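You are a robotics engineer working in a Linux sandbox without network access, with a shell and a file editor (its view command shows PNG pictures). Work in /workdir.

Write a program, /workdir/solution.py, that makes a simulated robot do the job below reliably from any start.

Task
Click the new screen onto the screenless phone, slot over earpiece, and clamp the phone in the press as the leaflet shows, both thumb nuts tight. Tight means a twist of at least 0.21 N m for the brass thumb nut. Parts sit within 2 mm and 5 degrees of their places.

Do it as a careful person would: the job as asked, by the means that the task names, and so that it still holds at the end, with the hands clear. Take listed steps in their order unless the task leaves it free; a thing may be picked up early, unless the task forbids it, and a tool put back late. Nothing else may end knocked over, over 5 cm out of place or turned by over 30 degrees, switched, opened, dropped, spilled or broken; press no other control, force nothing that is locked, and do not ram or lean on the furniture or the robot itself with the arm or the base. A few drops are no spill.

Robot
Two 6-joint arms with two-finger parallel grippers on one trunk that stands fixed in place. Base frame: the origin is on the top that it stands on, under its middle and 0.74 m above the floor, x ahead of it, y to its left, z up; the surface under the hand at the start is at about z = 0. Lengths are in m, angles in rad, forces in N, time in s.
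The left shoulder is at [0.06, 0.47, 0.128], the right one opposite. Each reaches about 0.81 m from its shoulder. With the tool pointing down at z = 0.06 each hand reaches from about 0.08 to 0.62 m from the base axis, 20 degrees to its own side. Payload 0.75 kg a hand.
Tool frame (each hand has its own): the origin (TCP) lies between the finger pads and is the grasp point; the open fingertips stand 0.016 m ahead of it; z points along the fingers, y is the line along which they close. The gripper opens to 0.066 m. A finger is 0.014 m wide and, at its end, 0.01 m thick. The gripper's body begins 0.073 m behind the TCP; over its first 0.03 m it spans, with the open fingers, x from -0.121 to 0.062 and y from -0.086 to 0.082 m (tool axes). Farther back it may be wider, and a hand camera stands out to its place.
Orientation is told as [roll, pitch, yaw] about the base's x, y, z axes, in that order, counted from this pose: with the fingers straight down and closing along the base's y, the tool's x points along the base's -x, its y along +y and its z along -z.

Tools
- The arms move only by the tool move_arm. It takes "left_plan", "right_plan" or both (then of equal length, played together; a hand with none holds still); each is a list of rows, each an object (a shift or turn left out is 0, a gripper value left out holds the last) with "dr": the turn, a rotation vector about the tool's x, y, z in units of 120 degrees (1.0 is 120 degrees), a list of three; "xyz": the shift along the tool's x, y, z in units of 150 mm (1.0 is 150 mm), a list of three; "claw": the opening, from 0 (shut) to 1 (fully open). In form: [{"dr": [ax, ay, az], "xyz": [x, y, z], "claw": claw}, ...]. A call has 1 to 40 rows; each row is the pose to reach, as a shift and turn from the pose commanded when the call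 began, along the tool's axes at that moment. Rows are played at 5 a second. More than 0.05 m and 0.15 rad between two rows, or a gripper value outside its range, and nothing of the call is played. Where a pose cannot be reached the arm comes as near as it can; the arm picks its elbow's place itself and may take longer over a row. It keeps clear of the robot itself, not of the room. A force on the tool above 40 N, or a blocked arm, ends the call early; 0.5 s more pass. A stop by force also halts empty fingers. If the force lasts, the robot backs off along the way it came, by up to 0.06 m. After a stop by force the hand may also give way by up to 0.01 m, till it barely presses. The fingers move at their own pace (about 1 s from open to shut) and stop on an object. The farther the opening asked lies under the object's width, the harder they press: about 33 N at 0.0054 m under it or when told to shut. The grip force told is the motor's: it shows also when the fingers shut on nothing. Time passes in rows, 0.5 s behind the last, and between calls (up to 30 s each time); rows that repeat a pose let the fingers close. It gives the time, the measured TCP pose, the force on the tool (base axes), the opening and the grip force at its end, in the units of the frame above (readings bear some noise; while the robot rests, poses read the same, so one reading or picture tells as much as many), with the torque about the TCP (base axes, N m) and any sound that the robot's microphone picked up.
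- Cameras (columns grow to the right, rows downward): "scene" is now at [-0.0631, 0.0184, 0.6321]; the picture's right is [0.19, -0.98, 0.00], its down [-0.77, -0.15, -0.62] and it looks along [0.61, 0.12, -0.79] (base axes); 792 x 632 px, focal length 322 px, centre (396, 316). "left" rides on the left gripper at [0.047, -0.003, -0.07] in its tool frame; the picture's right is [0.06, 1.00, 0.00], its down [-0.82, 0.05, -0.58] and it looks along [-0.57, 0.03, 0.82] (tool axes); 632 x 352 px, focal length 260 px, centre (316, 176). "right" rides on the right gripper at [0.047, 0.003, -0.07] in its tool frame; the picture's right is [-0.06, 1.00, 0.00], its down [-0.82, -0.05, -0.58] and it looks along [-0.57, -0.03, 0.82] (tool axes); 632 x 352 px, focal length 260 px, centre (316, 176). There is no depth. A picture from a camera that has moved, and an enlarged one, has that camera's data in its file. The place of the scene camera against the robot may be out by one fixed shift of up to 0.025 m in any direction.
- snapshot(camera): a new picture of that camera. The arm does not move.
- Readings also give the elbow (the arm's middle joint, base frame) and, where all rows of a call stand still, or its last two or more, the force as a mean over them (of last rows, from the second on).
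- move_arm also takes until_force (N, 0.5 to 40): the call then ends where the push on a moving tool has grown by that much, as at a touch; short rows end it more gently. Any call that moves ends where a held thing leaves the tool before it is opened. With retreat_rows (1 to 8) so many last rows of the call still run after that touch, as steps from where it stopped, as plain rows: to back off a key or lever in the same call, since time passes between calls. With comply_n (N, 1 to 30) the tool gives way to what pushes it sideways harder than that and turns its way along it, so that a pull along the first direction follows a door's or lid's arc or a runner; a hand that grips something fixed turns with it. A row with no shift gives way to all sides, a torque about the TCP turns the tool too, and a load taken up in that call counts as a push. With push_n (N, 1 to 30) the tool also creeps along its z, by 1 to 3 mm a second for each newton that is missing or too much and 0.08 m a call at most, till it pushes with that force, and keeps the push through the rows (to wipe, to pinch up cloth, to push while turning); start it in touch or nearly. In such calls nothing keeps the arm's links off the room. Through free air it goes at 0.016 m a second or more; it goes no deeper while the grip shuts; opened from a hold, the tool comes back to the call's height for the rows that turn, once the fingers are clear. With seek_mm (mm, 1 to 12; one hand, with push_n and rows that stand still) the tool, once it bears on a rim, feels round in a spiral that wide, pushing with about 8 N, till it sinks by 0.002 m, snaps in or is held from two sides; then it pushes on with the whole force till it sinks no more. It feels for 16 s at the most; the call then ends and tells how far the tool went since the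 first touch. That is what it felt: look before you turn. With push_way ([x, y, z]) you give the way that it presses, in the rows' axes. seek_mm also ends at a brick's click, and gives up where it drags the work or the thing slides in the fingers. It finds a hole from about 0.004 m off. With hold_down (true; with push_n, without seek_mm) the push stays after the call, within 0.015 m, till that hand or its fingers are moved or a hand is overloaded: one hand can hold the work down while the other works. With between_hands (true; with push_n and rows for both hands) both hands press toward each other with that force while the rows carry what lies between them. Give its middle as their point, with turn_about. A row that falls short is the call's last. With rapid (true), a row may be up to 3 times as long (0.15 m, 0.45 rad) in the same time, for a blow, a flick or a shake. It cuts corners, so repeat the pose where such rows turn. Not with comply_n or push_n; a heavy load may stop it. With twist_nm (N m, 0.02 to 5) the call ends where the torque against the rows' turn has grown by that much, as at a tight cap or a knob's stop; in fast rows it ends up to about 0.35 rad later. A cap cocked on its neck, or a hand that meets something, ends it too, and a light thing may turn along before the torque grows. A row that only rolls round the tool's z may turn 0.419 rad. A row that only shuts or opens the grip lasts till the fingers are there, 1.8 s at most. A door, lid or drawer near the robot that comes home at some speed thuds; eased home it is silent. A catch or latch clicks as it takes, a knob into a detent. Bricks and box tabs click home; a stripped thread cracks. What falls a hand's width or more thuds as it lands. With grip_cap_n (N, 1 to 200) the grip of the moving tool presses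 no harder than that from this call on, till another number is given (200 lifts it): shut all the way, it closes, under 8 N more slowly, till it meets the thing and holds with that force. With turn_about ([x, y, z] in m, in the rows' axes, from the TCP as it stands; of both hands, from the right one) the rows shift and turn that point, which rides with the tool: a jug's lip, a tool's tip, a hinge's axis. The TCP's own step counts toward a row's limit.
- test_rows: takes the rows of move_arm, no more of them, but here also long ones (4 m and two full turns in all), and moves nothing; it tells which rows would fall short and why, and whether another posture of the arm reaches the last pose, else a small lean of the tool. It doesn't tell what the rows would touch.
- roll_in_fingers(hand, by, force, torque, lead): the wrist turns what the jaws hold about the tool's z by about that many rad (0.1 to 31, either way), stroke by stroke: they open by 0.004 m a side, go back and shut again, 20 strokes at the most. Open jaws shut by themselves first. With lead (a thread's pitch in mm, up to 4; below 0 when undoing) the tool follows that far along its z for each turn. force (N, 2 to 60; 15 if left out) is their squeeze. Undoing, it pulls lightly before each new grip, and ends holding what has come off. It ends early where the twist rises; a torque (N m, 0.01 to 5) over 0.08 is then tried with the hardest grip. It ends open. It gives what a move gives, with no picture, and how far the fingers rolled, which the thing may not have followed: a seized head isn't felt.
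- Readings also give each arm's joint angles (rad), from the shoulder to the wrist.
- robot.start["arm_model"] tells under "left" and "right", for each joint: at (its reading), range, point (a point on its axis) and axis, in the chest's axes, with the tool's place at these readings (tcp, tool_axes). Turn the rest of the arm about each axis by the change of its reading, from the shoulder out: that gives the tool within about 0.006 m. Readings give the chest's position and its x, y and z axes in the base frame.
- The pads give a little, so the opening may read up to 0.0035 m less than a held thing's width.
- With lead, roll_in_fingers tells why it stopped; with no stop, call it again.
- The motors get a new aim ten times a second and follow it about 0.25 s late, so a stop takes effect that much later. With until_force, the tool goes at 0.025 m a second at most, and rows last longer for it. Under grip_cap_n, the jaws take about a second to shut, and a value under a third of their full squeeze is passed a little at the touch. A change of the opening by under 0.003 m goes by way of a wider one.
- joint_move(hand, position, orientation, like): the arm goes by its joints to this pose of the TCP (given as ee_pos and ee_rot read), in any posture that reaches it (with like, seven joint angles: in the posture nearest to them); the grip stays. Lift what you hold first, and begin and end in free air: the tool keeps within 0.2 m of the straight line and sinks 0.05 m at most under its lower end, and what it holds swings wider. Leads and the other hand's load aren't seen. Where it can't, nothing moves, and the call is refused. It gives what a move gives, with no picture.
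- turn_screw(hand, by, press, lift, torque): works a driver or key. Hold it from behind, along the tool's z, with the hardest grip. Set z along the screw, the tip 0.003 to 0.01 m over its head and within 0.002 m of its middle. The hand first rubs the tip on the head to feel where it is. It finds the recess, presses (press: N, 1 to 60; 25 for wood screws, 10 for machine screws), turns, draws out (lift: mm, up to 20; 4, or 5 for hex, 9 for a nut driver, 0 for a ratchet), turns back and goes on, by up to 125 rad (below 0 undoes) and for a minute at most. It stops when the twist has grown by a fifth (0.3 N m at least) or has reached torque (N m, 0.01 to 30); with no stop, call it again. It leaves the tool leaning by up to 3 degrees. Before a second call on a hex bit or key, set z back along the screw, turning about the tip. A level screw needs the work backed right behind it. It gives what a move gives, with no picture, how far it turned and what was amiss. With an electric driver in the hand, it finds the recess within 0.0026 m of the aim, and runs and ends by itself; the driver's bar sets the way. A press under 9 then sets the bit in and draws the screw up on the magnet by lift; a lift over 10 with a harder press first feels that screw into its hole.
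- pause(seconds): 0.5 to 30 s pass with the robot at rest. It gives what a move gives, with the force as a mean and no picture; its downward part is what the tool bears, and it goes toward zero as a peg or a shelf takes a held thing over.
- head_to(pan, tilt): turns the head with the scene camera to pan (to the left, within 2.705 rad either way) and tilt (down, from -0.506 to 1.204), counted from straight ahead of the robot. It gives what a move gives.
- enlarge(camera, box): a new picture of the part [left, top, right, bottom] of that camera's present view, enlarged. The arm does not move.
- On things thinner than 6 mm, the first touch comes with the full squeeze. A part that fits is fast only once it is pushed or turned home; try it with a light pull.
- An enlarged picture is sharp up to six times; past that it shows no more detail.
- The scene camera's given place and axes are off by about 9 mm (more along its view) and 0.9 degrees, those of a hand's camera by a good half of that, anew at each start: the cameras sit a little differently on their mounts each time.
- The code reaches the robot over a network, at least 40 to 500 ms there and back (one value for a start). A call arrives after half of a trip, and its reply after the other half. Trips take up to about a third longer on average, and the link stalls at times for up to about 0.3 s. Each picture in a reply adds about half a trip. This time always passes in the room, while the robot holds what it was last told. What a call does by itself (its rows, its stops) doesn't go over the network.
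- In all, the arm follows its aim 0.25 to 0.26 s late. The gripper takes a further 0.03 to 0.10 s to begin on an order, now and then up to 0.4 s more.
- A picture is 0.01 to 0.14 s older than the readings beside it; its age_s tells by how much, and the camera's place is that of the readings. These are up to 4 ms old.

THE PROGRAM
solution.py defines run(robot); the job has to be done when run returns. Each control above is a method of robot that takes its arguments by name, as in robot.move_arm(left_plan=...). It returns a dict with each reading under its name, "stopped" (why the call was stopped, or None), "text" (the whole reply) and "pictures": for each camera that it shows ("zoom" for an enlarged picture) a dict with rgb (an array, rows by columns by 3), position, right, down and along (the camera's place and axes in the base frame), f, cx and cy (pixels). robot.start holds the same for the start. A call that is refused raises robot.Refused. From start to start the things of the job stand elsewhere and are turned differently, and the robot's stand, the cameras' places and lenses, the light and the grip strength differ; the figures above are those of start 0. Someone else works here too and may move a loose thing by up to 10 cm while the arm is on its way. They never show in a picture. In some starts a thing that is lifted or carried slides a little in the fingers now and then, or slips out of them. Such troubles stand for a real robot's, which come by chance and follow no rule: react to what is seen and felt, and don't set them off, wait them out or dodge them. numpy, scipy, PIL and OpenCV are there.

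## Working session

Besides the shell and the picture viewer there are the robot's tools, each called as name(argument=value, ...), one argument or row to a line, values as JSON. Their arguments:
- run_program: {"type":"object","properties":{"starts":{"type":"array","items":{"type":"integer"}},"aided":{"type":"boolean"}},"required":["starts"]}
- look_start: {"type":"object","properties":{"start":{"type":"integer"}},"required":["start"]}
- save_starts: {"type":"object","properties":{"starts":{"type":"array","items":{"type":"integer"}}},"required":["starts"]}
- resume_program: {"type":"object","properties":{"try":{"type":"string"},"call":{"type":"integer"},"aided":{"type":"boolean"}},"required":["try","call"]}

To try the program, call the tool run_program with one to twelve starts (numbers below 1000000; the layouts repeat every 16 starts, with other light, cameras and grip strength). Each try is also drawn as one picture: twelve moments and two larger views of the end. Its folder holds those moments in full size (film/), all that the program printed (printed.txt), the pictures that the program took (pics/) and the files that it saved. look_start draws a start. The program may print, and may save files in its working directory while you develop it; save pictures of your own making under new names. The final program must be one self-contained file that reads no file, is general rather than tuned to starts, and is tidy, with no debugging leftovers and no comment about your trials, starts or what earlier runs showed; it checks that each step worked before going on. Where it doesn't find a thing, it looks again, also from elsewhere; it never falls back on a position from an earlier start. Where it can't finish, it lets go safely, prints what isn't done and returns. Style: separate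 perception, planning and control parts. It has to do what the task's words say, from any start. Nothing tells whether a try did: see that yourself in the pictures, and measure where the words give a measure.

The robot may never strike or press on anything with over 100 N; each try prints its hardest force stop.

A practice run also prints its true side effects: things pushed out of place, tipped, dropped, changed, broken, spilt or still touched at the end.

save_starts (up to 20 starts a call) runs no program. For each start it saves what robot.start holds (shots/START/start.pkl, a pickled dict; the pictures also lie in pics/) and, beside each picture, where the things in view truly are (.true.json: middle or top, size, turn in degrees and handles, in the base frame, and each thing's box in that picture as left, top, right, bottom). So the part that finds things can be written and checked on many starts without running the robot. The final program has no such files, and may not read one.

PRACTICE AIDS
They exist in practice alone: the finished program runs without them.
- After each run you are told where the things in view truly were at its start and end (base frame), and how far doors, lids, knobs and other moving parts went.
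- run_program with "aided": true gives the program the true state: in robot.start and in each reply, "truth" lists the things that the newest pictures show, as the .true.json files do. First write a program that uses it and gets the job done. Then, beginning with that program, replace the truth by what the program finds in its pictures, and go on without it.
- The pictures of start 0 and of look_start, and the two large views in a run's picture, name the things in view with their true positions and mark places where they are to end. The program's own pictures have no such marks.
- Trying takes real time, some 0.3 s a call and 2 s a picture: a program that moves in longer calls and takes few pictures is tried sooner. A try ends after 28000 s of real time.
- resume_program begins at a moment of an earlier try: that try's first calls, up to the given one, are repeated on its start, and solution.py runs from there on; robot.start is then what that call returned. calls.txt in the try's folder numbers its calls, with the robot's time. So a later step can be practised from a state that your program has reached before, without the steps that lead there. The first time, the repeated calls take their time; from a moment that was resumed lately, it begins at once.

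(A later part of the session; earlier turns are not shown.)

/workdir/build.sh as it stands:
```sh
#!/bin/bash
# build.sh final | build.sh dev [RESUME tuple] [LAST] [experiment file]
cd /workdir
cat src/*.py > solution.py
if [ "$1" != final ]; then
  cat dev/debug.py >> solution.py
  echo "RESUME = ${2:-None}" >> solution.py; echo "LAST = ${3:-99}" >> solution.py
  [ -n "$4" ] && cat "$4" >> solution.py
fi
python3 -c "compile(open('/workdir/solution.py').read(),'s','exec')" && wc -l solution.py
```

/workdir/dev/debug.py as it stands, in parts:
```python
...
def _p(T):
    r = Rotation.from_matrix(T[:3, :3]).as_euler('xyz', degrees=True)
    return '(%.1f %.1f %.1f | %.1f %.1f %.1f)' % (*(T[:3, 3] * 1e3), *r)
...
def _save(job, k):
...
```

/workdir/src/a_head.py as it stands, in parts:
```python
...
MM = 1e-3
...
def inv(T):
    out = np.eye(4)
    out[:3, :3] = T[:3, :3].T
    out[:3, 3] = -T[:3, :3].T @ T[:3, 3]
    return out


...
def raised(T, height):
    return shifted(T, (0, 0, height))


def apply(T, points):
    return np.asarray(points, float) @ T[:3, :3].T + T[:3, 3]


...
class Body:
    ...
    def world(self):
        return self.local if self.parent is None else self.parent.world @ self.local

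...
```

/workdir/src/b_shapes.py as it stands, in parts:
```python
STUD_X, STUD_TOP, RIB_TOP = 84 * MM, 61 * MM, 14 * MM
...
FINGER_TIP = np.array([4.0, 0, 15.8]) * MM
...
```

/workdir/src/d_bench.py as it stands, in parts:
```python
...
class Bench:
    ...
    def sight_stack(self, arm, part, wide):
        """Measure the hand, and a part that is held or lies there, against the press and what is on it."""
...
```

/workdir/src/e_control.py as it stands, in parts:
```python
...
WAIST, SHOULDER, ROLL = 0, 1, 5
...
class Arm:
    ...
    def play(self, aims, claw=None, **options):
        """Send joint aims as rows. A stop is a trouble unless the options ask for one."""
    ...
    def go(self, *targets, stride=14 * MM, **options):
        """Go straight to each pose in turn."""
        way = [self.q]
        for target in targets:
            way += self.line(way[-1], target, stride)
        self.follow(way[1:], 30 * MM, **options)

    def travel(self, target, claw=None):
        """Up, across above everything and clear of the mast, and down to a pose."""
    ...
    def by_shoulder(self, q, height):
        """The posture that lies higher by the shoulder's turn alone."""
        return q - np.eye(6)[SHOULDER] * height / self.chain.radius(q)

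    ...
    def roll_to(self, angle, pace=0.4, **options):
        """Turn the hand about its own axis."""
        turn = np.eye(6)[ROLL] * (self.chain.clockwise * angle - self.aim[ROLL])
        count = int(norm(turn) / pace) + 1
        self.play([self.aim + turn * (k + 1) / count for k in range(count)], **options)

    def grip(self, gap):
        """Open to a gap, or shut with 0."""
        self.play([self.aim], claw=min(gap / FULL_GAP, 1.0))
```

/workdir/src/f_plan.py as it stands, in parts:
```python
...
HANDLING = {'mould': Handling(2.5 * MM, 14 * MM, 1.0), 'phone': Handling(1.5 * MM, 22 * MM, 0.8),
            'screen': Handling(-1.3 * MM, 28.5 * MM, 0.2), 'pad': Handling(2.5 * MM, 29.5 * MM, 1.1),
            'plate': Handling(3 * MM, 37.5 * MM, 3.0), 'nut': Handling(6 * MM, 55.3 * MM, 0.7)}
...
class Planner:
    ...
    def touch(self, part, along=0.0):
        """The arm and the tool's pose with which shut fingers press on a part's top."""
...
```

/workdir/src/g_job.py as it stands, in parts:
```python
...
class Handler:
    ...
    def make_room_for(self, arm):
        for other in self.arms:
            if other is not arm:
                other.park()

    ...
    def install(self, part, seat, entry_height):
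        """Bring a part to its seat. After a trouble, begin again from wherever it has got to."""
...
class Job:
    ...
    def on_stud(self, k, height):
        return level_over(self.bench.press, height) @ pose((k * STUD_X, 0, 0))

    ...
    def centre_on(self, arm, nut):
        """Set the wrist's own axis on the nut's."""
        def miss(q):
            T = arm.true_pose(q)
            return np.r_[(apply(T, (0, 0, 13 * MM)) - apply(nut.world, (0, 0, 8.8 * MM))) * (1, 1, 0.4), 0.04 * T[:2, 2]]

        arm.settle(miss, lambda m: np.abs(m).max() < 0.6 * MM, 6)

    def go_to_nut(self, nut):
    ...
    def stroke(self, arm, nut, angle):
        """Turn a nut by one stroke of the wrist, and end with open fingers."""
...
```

```bash
cd /workdir; grep -E "SEEN|SMALL|in press|TRUTH|saved|stopped|name|Trace|Error|snap|Trying|plan" runs/024_start0/printed.txt | cut -c1-170
```

```text
[259    6s]        part moved (0.00 0.00 0.00 | 0.00 0.00 0.00) in press (-84.1 -0.5 55.1 | -0.4 0.6 -30.6) in hand (-0.1 -0.7 -55.6 | -0.5 1.1 0.4)
[259    6s] SEEN False True
[267   24s] plan nut (np.float64(0.82), 'left', 'grasp', '(-2.7 0.0 23.1 | 0.0 -10.0 0.0)', 'goal', '(318.9 -27.5 55.3 | 0.0 0.0 -60.0)')
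[282   49s]        part moved (1.08 0.14 -0.71 | -0.49 -0.01 0.00) in press (-85.9 -45.6 79.3 | -0.9 -0.1 -150.1) in hand (0.1 0.1 -24.6 | -0.0 10.3 0.3)
[285   56s]        part moved (-0.14 -0.03 0.11 | -0.06 0.13 0.00) in press (-84.4 0.1 63.5 | 0.3 0.0 -149.9) in hand (0.0 0.0 -24.4 | -0.1 10.4 0.3)
[288   61s]        part moved (0.01 0.01 -0.01 | 0.02 -0.01 0.00) in press (-84.1 -0.6 57.3 | 0.6 0.4 -149.9) in hand (0.0 0.1 -24.4 | -0.1 10.4 0.3)
[292   66s]        part moved (-0.26 -0.06 -0.08 | -0.17 -0.05 -0.00) in press (-83.9 -0.4 55.1 | 0.4 0.4 -149.9) in hand (-6.7 -0.8 -61.3 | -0.3 10.4 0.7)
   TRUTH    [('brass thu', 77.0, 0, [0.048, 0.064]), ('brass thu', -23.0, 0, [0.055, 0.071])]
[298   82s]        nut in press (-83.9 0.1 55.8 | -0.0 0.1 0.0) moved (-0.00 0.11 0.72 | -0.03 0.05 0.00)
[341  159s]     move_arm stopped: None ['heard: pop']
   TRUTH    [('brass thu', 77.0, 0, [0.048, 0.064]), ('brass thu', -23.0, 0, [0.047, 0.063])]
[346  165s] === saved state 12 at call 346
[349  172s]        nut in press (-84.0 0.1 48.9 | -0.1 0.1 0.0) moved (-0.05 0.11 1.19 | -0.05 -0.01 0.00)
[353  180s] SMALL right 0 wound -0.089 lag 0.009 torque 0.03 heard None F [0.0, 1.3, 1.1] gap 28.4
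[354  181s] SMALL right 1 wound 0.075 lag 0.005 torque 0.03 heard None F [1.4, 0.1, -1.2] gap 28.4
[355  182s] SMALL right 2 wound 0.234 lag 0.006 torque 0.01 heard None F [2.0, 1.6, 0.3] gap 28.4
[363  197s]        nut in press (84.1 -0.1 48.4 | -0.0 0.1 0.0) moved (0.02 -0.13 0.95 | 0.01 0.03 0.00)
[368  204s] SMALL left 0 wound -0.092 lag 0.012 torque 0.05 heard None F [-0.7, 1.8, 0.8] gap 28.7
[369  206s] SMALL left 1 wound 0.062 lag 0.018 torque 0.06 heard None F [0.0, 1.3, -0.2] gap 28.7
[370  207s] SMALL left 2 wound 0.225 lag 0.015 torque 0.02 heard None F [-0.2, 0.3, 0.6] gap 28.7
   TRUTH    [('brass thu', 51.0, 0, [0.048, 0.064]), ('brass thu', -51.0, 0, [0.047, 0.063])]
[379  223s]        nut in press (-84.0 -0.0 48.0 | 0.0 0.0 0.0) moved (-0.07 -0.03 -0.89 | 0.03 -0.04 0.00)
[385  231s] SMALL right 0 wound -0.091 lag 0.011 torque 0.05 heard None F [-0.8, -1.6, -0.2] gap 28.9
[386  232s] SMALL right 1 wound 0.073 lag 0.007 torque 0.09 heard None F [0.3, 1.0, 1.1] gap 28.9
[387  233s] SMALL right 2 wound 0.232 lag 0.008 torque 0.05 heard None F [1.1, 2.2, 0.0] gap 28.9
[395  249s]        nut in press (84.1 -0.1 48.3 | -0.0 0.1 -0.0) moved (0.05 -0.15 -0.09 | -0.01 0.04 -0.00)
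[399  254s] SMALL left 0 wound -0.089 lag 0.009 torque 0.05 heard None F [-0.4, 1.2, 0.6] gap 29.1
[400  255s] SMALL left 1 wound 0.070 lag 0.010 torque 0.07 heard None F [-0.8, 2.4, -0.2] gap 29.1
[401  256s] SMALL left 2 wound 0.225 lag 0.015 torque 0.08 heard None F [-0.5, 0.6, 0.0] gap 29.1
   TRUTH    [('brass thu', 24.0, 0, [0.048, 0.064]), ('brass thu', -77.0, 0, [0.047, 0.063])]
[410  274s]        nut in press (-84.0 0.0 48.7 | -0.0 0.1 0.0) moved (-0.08 0.00 0.73 | -0.01 0.01 0.00)
[415  281s] SMALL right 0 wound -0.093 lag 0.013 torque 0.09 heard None F [-0.7, 1.0, 0.8] gap 28.8
[416  282s] SMALL right 1 wound 0.070 lag 0.010 torque 0.02 heard None F [0.1, 1.0, 0.8] gap 28.8
[417  283s] SMALL right 2 wound 0.230 lag 0.010 torque 0.05 heard None F [-0.9, -1.3, 0.2] gap 28.8
[425  301s]        nut in press (84.1 -0.0 48.5 | -0.0 0.1 0.0) moved (0.04 -0.06 0.21 | 0.01 0.01 0.01)
[429  308s] SMALL left 0 wound -0.093 lag 0.013 torque 0.05 heard None F [-1.7, 1.8, -0.5] gap 29.1
[430  310s] SMALL left 1 wound 0.069 lag 0.011 torque 0.06 heard None F [0.7, -1.5, 0.8] gap 29.1
[431  312s] SMALL left 2 wound 0.228 lag 0.012 torque 0.08 heard None F [0.5, 0.2, -0.1] gap 29.1
   TRUTH    [('brass thu', -2.0, 0, [0.047, 0.063]), ('brass thu', -104.0, 0, [0.047, 0.063])]
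[440  331s]        nut in press (-84.1 -0.2 48.2 | -0.0 0.0 -0.0) moved (-0.14 -0.19 -0.50 | 0.02 -0.04 -0.00)
[447  340s] SMALL right 0 wound -0.095 lag 0.015 torque 0.08 heard None F [3.4, 3.8, 0.5] gap 28.9
[448  341s] SMALL right 1 wound 0.068 lag 0.012 torque 0.05 heard None F [2.7, 4.1, -0.6] gap 28.9
[449  343s] SMALL right 2 wound 0.228 lag 0.012 torque 0.05 heard None F [1.7, 0.6, -0.3] gap 28.9
[457  360s]        nut in press (84.1 -0.0 48.3 | -0.0 0.1 -0.0) moved (0.04 -0.05 -0.17 | 0.01 -0.02 -0.00)
[463  368s] SMALL left 0 wound -0.091 lag 0.011 torque 0.03 heard None F [-0.3, 0.2, 0.7] gap 28.9
[464  369s] SMALL left 1 wound 0.063 lag 0.017 torque 0.05 heard None F [0.7, 0.0, -0.7] gap 29.1
[465  370s] SMALL left 2 wound 0.232 lag 0.008 torque 0.06 heard None F [0.7, -1.9, 1.0] gap 29.1
   TRUTH    [('brass thu', -29.0, 0, [0.047, 0.063]), ('brass thu', -131.0, 0, [0.047, 0.063])]
[474  388s]        nut in press (-84.0 0.0 47.6 | -0.0 0.1 0.0) moved (-0.04 0.00 -0.63 | -0.01 0.04 0.00)
[479  395s] SMALL right 0 wound -0.093 lag 0.013 torque 0.09 heard None F [1.9, 3.3, 0.5] gap 29.0
[480  396s] SMALL right 1 wound 0.070 lag 0.010 torque 0.08 heard None F [1.0, 0.9, 0.7] gap 29.0
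[481  398s] SMALL right 2 wound 0.227 lag 0.013 torque 0.09 heard None F [1.7, 2.0, 0.5] gap 29.0
[489  413s]        nut in press (84.1 -0.1 48.2 | -0.0 0.0 -0.0) moved (0.06 -0.09 -0.08 | -0.01 -0.04 -0.00)
[494  421s] SMALL left 0 wound -0.099 lag 0.019 torque 0.12 heard None F [-0.8, 0.9, 0.7] gap 28.7
[495  422s] SMALL left 1 wound 0.072 lag 0.008 torque 0.07 heard None F [-0.4, 0.8, -1.1] gap 28.6
[496  424s] SMALL left 2 wound 0.223 lag 0.017 torque 0.09 heard None F [-0.6, 0.1, -0.7] gap 28.6
   TRUTH    [('brass thu', -54.0, 0, [0.047, 0.063]), ('brass thu', -156.0, 0, [0.047, 0.063])]
[505  440s]        nut in press (-84.1 0.2 48.9 | -0.1 0.0 0.0) moved (-0.13 0.14 1.33 | -0.05 -0.07 0.00)
[512  447s] SMALL right 0 wound -0.098 lag 0.018 torque 0.1 heard None F [2.0, 2.8, 4.9] gap 29.0
[513  448s] SMALL right 1 wound 0.060 lag 0.020 torque 0.07 heard None F [0.4, 0.1, 0.5] gap 29.0
[514  449s] SMALL right 2 wound 0.224 lag 0.016 torque 0.08 heard None F [2.2, 2.4, -0.1] gap 28.7
[522  464s]        nut in press (84.1 -0.0 48.2 | 0.0 0.1 0.0) moved (0.04 -0.06 -0.05 | 0.05 0.03 0.00)
[527  471s] SMALL left 0 wound -0.097 lag 0.017 torque 0.05 heard None F [1.7, -2.9, -2.3] gap 28.5
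[528  472s] SMALL left 1 wound 0.065 lag 0.015 torque 0.08 heard None F [2.1, -2.4, -0.1] gap 28.5
[529  473s] SMALL left 2 wound 0.226 lag 0.014 torque 0.07 heard None F [1.4, -0.9, -0.7] gap 28.4
   TRUTH    [('brass thu', -80.0, 0, [0.047, 0.063]), ('brass thu', 179.0, 0, [0.047, 0.063])]
[538  489s]        nut in press (-84.0 0.0 48.6 | -0.0 0.0 -0.0) moved (-0.08 -0.00 -0.32 | 0.02 -0.07 -0.00)
[542  496s] SMALL right 0 wound -0.099 lag 0.019 torque 0.09 heard None F [1.5, 1.0, 0.4] gap 28.6
[543  497s] SMALL right 1 wound 0.063 lag 0.017 torque 0.12 heard None F [1.0, 1.8, 1.3] gap 28.4
[544  499s]     move_arm stopped: None ['heard: snap']
[544  499s] SMALL right 2 wound 0.203 lag 0.037 torque 0.34 heard snap F [0.3, -0.7, 0.7] gap 28.4
[545  500s]     move_arm stopped: None ['heard: pop']
[552  513s]        nut in press (84.2 -0.1 48.2 | 0.0 0.1 0.0) moved (0.12 -0.11 0.07 | 0.04 0.04 0.00)
[557  521s] SMALL left 0 wound -0.092 lag 0.012 torque 0.1 heard None F [-0.3, 0.3, 0.0] gap 28.3
[558  522s] SMALL left 1 wound 0.063 lag 0.017 torque 0.06 heard None F [-0.4, -0.8, -0.2] gap 28.3
[559  523s] SMALL left 2 wound 0.221 lag 0.019 torque 0.1 heard None F [-0.5, 0.4, 0.2] gap 28.3
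   TRUTH    [('brass thu', -106.0, 0, [0.047, 0.063]), ('brass thu', 157.0, 0, [0.047, 0.063])]
[566  533s]        nut in press (84.1 -0.0 48.2 | -0.0 0.1 0.0) moved (0.01 -0.06 -0.08 | -0.01 0.03 0.00)
[570  539s]     move_arm stopped: None ['heard: snap']
[570  539s] SMALL left 0 wound -0.102 lag 0.022 torque 0.17 heard snap F [0.2, 0.9, 3.7] gap 28.7
[571  540s] SMALL left 1 wound 0.039 lag 0.041 torque 0.32 heard None F [-1.0, 1.0, -0.6] gap 28.8
   TRUTH    [('brass thu', -113.0, 0, [0.047, 0.063]), ('brass thu', 157.0, 0, [0.047, 0.063])]
[575  543s] === saved state 13 at call 575
None ['snap', 'pop', 'snap', 'pop', 'snap']
```

```bash
cd /workdir; cat > dev/exp12.py <<'E'
def tr(job,arm,all=False):
    r=job.robot.snapshot(camera=arm.side)
    print('P   TRUTH   ',[(t['name'][:9],t['yaw'],t['tilt'],t['foot_top_z']) for t in r.get('truth',[]) if t['centre'][1]>-0.1 and t['centre'][1]<0.2 and t['centre'][0]<0.5 and (all or 'nut' in t['name'])])
def probe(arm,step,n,limit=1):
    a=arm.chain.clockwise*arm.aim[ROLL]; out=[]
    for k in range(n):
        a+=step; arm.roll_to(a); h=arm.reply.get('heard')
        out.append('%.0f/%.0f/%.2f%s'%(arm.wound*1e3,(a-arm.wound)*1e3,arm.reply[arm.side+'_torque'][2],' **'+h+'**' if h else ''))
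        if step>0 and a-arm.wound>limit: break
    print('P',arm.side,step,' '.join(out))
def relax(arm): probe(arm,(arm.wound-arm.chain.clockwise*arm.aim[ROLL])/2*1.15,2)
def experiment(job):
    b=job.bench; robot=job.robot
    A=max(b.nuts,key=lambda n:n.world[1,3]); B=min(b.nuts,key=lambda n:n.world[1,3])
    arm=job.arms[0]; tr(job,arm,True); arm.grip(0)
    probe(arm,0.015,12,0.042); relax(arm)
    for limit in (0.042,0.055):
        probe(arm,-0.02,6); probe(arm,-0.1,4); probe(arm,0.1,3,0.02); probe(arm,0.02,25,limit); relax(arm); tr(job,arm)
    arm.grip(40*MM)
    arm=job.go_to_nut(B); arm.grip(0)
    probe(arm,0.015,20,0.042); relax(arm)
    probe(arm,-0.02,6); probe(arm,-0.1,4); probe(arm,0.1,3,0.02); probe(arm,0.02,25,0.042); relax(arm); tr(job,arm)
    probe(arm,-0.1,5);  arm.grip(40*MM)
    arm=job.go_to_nut(A); arm.grip(0); probe(arm,0.02,25,0.042); relax(arm); tr(job,arm); arm.grip(40*MM)
    arm=job.go_to_nut(B); arm.grip(0); probe(arm,0.1,3,0.02); probe(arm,0.02,25,0.042); relax(arm); tr(job,arm); arm.grip(40*MM)
    _save(job,14)
    print('P',job.robot.pause(seconds=5).get('heard'),job.sounds)
E
./build.sh dev "('024_start0',13,575)" 99 dev/exp12.py
```

```text
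1900 solution.py
```

resume_program(
  try="024_start0",
  call=575,
  aided=true,
)

```text
start 0: the program ran to its end; ended at 1184 s after 129 calls; force stops 0; side effects: none; picture: runs/025_start0/film.png
truly, at the start (base frame, m): green phone mould middle [0.169, 0.252, 0.014], turned -137.0 degrees; screenless pink phone middle [0.165, -0.232, 0.018], turned -93.0 degrees; black press pad middle [0.329, 0.379, 0.018], turned -95.0 degrees; red pressure plate middle [0.411, 0.371, 0.019], turned -95.0 degrees; new white screen middle [0.251, -0.236, 0.015], turned -93.0 degrees; brass thumb nut middle [0.141, 0.04, 0.008], turned 117.0 degrees; brass thumb nut middle [0.447, -0.216, 0.008], turned 65.0 degrees; grey press mat middle [0.327, 0.379, 0.007], turned -95.0 degrees; grey screen mat middle [0.242, -0.258, 0.007], turned -93.0 degrees; screen press leaflet middle [0.639, 0.113, 0.133], turned -84.0 degrees
truly, at the end (base frame, m): green phone mould middle [0.32, 0.06, 0.02], turned -90.0 degrees; screenless pink phone middle [0.32, 0.059, 0.025], turned -90.0 degrees; black press pad middle [0.32, 0.06, 0.033], turned -90.0 degrees; red pressure plate middle [0.321, 0.06, 0.042], turned -90.0 degrees; new white screen middle [0.32, 0.059, 0.028], turned -90.0 degrees; brass thumb nut middle [0.32, 0.144, 0.055], turned -113.0 degrees; brass thumb nut middle [0.32, -0.024, 0.055], turned 157.0 degrees; grey press mat middle [0.327, 0.379, 0.007], turned -95.0 degrees; grey screen mat middle [0.242, -0.258, 0.007], turned -93.0 degrees; screen press leaflet middle [0.639, 0.113, 0.133], turned -84.0 degrees
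4.96 -5.50 -0.72 | 1.38 2.76 -2.85)
[690  584s]        c.press:0.78/73 c.mould:1.00/17 c.pad:0.75/11 c.plate:0.95/59 c.nut:0.89/78 f.press:0.96/119 f.mould:0.97/65 f.phone:0.14/21 f.screen:0.38/23 f.pad:0.90/56 f.plate:0.97/87 f.nut:0.95/81 f.nut:0.84/27
[690  584s]        nut in press (-83.9 0.1 48.4 | -0.1 0.1 0.0) moved (0.08 0.09 0.79 | -0.06 0.02 0.00)
[691  586s]     r go 6 rows; at (318.7 -27.7 68.5 | 0.0 -0.0 59.6) lag [-0.2  0.5  5.7  0.3 -6.4  0.5] F [0.0, 1.2, -0.5] Tz 0.01 gap 39.6
[692  586s]     r nudge 3 rows; at (318.8 -27.6 68.8 | -0.0 -0.0 59.6) lag [ 0.3  3.8 -1.5 -1.1  1.3  0.7] F [2.2, 2.7, 1.0] Tz 0.02 gap 39.6
[693  587s]     r nudge 3 rows; at (318.9 -27.3 69.0 | 0.0 -0.1 59.7) lag [-0.2  2.3  0.3  1.  -1.8 -1.6] F [1.0, 2.0, -0.2] Tz -0.01 gap 39.6
[694  588s]     r grip/experiment 1 rows; at (318.2 -26.7 69.1 | 0.1 -0.1 59.6) lag [ 0.8  2.3 -0.8  3.  -1.3 -0.1] F [1.0, 2.6, 0.0] Tz -0.05 gap 28.8
[695  589s]     r roll_to/probe 1 rows; at (318.3 -26.4 69.1 | 0.1 -0.2 55.2) lag [  1.7   1.9  -0.1   1.   -3.7 -22.8] F [1.8, 3.6, 0.1] Tz 0.13 gap 28.7
P right 0.1 123/22/0.13
[696  590s]     r roll_to/probe 1 rows; at (318.3 -26.5 69.1 | -0.1 -0.2 54.5) lag [  2.8   1.4   0.7  -1.8  -4.1 -27.9] F [1.7, 3.0, 0.7] Tz 0.23 gap 28.4
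[697  591s]     r roll_to/probe 1 rows; at (318.4 -26.3 69.1 | 0.0 -0.2 53.6) lag [  2.3   1.8   0.1  -0.5  -4.5 -33.7] F [2.9, 3.3, 0.2] Tz 0.27 gap 28.4
[698  592s]     r roll_to/probe 1 rows; at (318.4 -26.3 69.2 | -0.0 -0.2 52.9) lag [  2.6   1.6   0.5  -1.3  -4.9 -40.2] F [2.0, 2.8, 0.3] Tz 0.32 gap 28.4
[699  593s]     r roll_to/probe 1 rows; at (318.3 -26.5 69.3 | -0.1 -0.2 52.0) lag [  3.3   0.6   1.9  -3.2  -5.4 -44. ] F [1.4, 0.1, 0.3] Tz 0.32 gap 28.4
P right 0.02 138/27/0.23 152/33/0.27 165/40/0.32 182/44/0.32
[700  594s]     r roll_to/probe 1 rows; at (318.3 -26.4 69.2 | -0.1 -0.2 52.0) lag [  3.4   1.    1.5  -3.2  -5.5 -18.9] F [1.9, 3.2, -0.4] Tz 0.22 gap 28.3
[701  595s]     r roll_to/probe 1 rows; at (318.3 -26.4 69.2 | -0.1 -0.2 52.0) lag [ 3.4  1.   1.5 -3.2 -5.5  6.2] F [1.3, 3.8, 0.5] Tz -0.05 gap 28.3
P right -0.025080830719071082 182/18/0.22 182/-7/-0.05
P   TRUTH    [('brass thu', -113.0, 0, [0.047, 0.063]), ('brass thu', 157.0, 0, [0.047, 0.063])]
[703  597s]     r grip/experiment 1 rows; at (318.2 -26.4 69.2 | 0.2 -0.3 52.0) lag [ 2.   0.2  2.6  1.  -6.5  3.6] F [1.6, 3.2, -0.6] Tz 0.02 gap 40.2
[703  597s] === saved state 14 at call 703
P None ['snap', 'pop', 'snap', 'pop', 'snap']
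```

```bash
cd /workdir; grep -E "^P|saved|stopped|Trace|Error|Trouble" runs/025_start0/printed.txt | cut -c1-600
```

```text
P   TRUTH    [('green pho', -90.0, 0, [0.014, 0.026]), ('screenles', -90.0, 0, [0.022, 0.029]), ('black pre', -90.0, 0, [0.029, 0.037]), ('red press', -90.0, 0, [0.037, 0.047]), ('new white', -90.0, 0, [0.027, 0.029]), ('brass thu', -114.0, 0, [0.047, 0.063]), ('brass thu', 156.0, 0, [0.047, 0.063])]
P left 0.015 6/9/0.08 6/24/0.21 6/39/0.34 6/54/0.43
P left -0.031036366961769687 8/21/0.21 8/-10/-0.04
P left -0.02 6/-28/-0.16 1/-43/-0.27 -24/-38/-0.23 -44/-38/-0.24 -78/-24/-0.15 -95/-27/-0.19
P left -0.1 -184/-38/-0.28 -259/-63/-0.51 -364/-58/-0.49 -472/-50/-0.36
P left 0.1 -463/41/0.35
P left 0.02 -445/43/0.31
P left -0.02465746090810073 -440/13/0.14 -440/-12/-0.04
P   TRUTH    [('brass thu', -113.0, 0, [0.047, 0.063]), ('brass thu', 156.0, 0, [0.047, 0.063])]
P left -0.02 -440/-32/-0.21 -443/-48/-0.36 -461/-50/-0.33 -492/-40/-0.28 -511/-40/-0.31 -532/-39/-0.25
P left -0.1 -659/-12/-0.10 -732/-39/-0.29 -799/-72/-0.58 -917/-55/-0.43
P left 0.1 -904/33/0.27
P left 0.02 -878/27/0.21 -857/25/0.20 -831/20/0.13 -807/15/0.10 -793/21/0.14 -780/28/0.19 -765/34/0.19 -749/38/0.29 -738/47/0.34 -728/56/0.36
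P left -0.032388379359677366 -726/22/0.23 -726/-10/-0.03
P   TRUTH    [('brass thu', -113.0, 0, [0.047, 0.063]), ('brass thu', 156.0, 0, [0.047, 0.063])]
P right 0.015 69/12/0.05 74/22/0.15 87/24/0.18 104/22/0.19 112/28/0.18 139/17/0.12 154/17/0.07 160/26/0.20 170/31/0.24 184/32/0.23 189/42/0.31 203/43/0.34
P right -0.024566071150672 205/16/0.12 205/-8/-0.04
P right -0.02 205/-28/-0.25 203/-46/-0.38 189/-52/-0.42 173/-56/-0.48 167/-70/-0.59 149/-72/-0.64
P right -0.1 34/-58/-0.46 -82/-41/-0.36 -195/-28/-0.22 -289/-35/-0.28
P right 0.1 -289/65/0.48
P right 0.02 -270/67/0.57
P right -0.038304374400946035 -270/28/0.31 -270/-10/-0.01
P   TRUTH    [('brass thu', -113.0, 0, [0.047, 0.063]), ('brass thu', 157.0, 0, [0.047, 0.063])]
P right -0.1 -330/-50/-0.42 -411/-68/-0.62 -523/-57/-0.48 -642/-38/-0.31 -757/-23/-0.14
P left 0.02 30/21/0.14 35/36/0.34 40/50/0.36
P left -0.028978980053552268 42/19/0.26 43/-10/-0.04
P   TRUTH    [('brass thu', -113.0, 0, [0.047, 0.063]), ('brass thu', 157.0, 0, [0.047, 0.063])]
P right 0.1 123/22/0.13
P right 0.02 138/27/0.23 152/33/0.27 165/40/0.32 182/44/0.32
P right -0.025080830719071082 182/18/0.22 182/-7/-0.05
P   TRUTH    [('brass thu', -113.0, 0, [0.047, 0.063]), ('brass thu', 157.0, 0, [0.047, 0.063])]
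[703  597s] === saved state 14 at call 703
P None ['snap', 'pop', 'snap', 'pop', 'snap']
```

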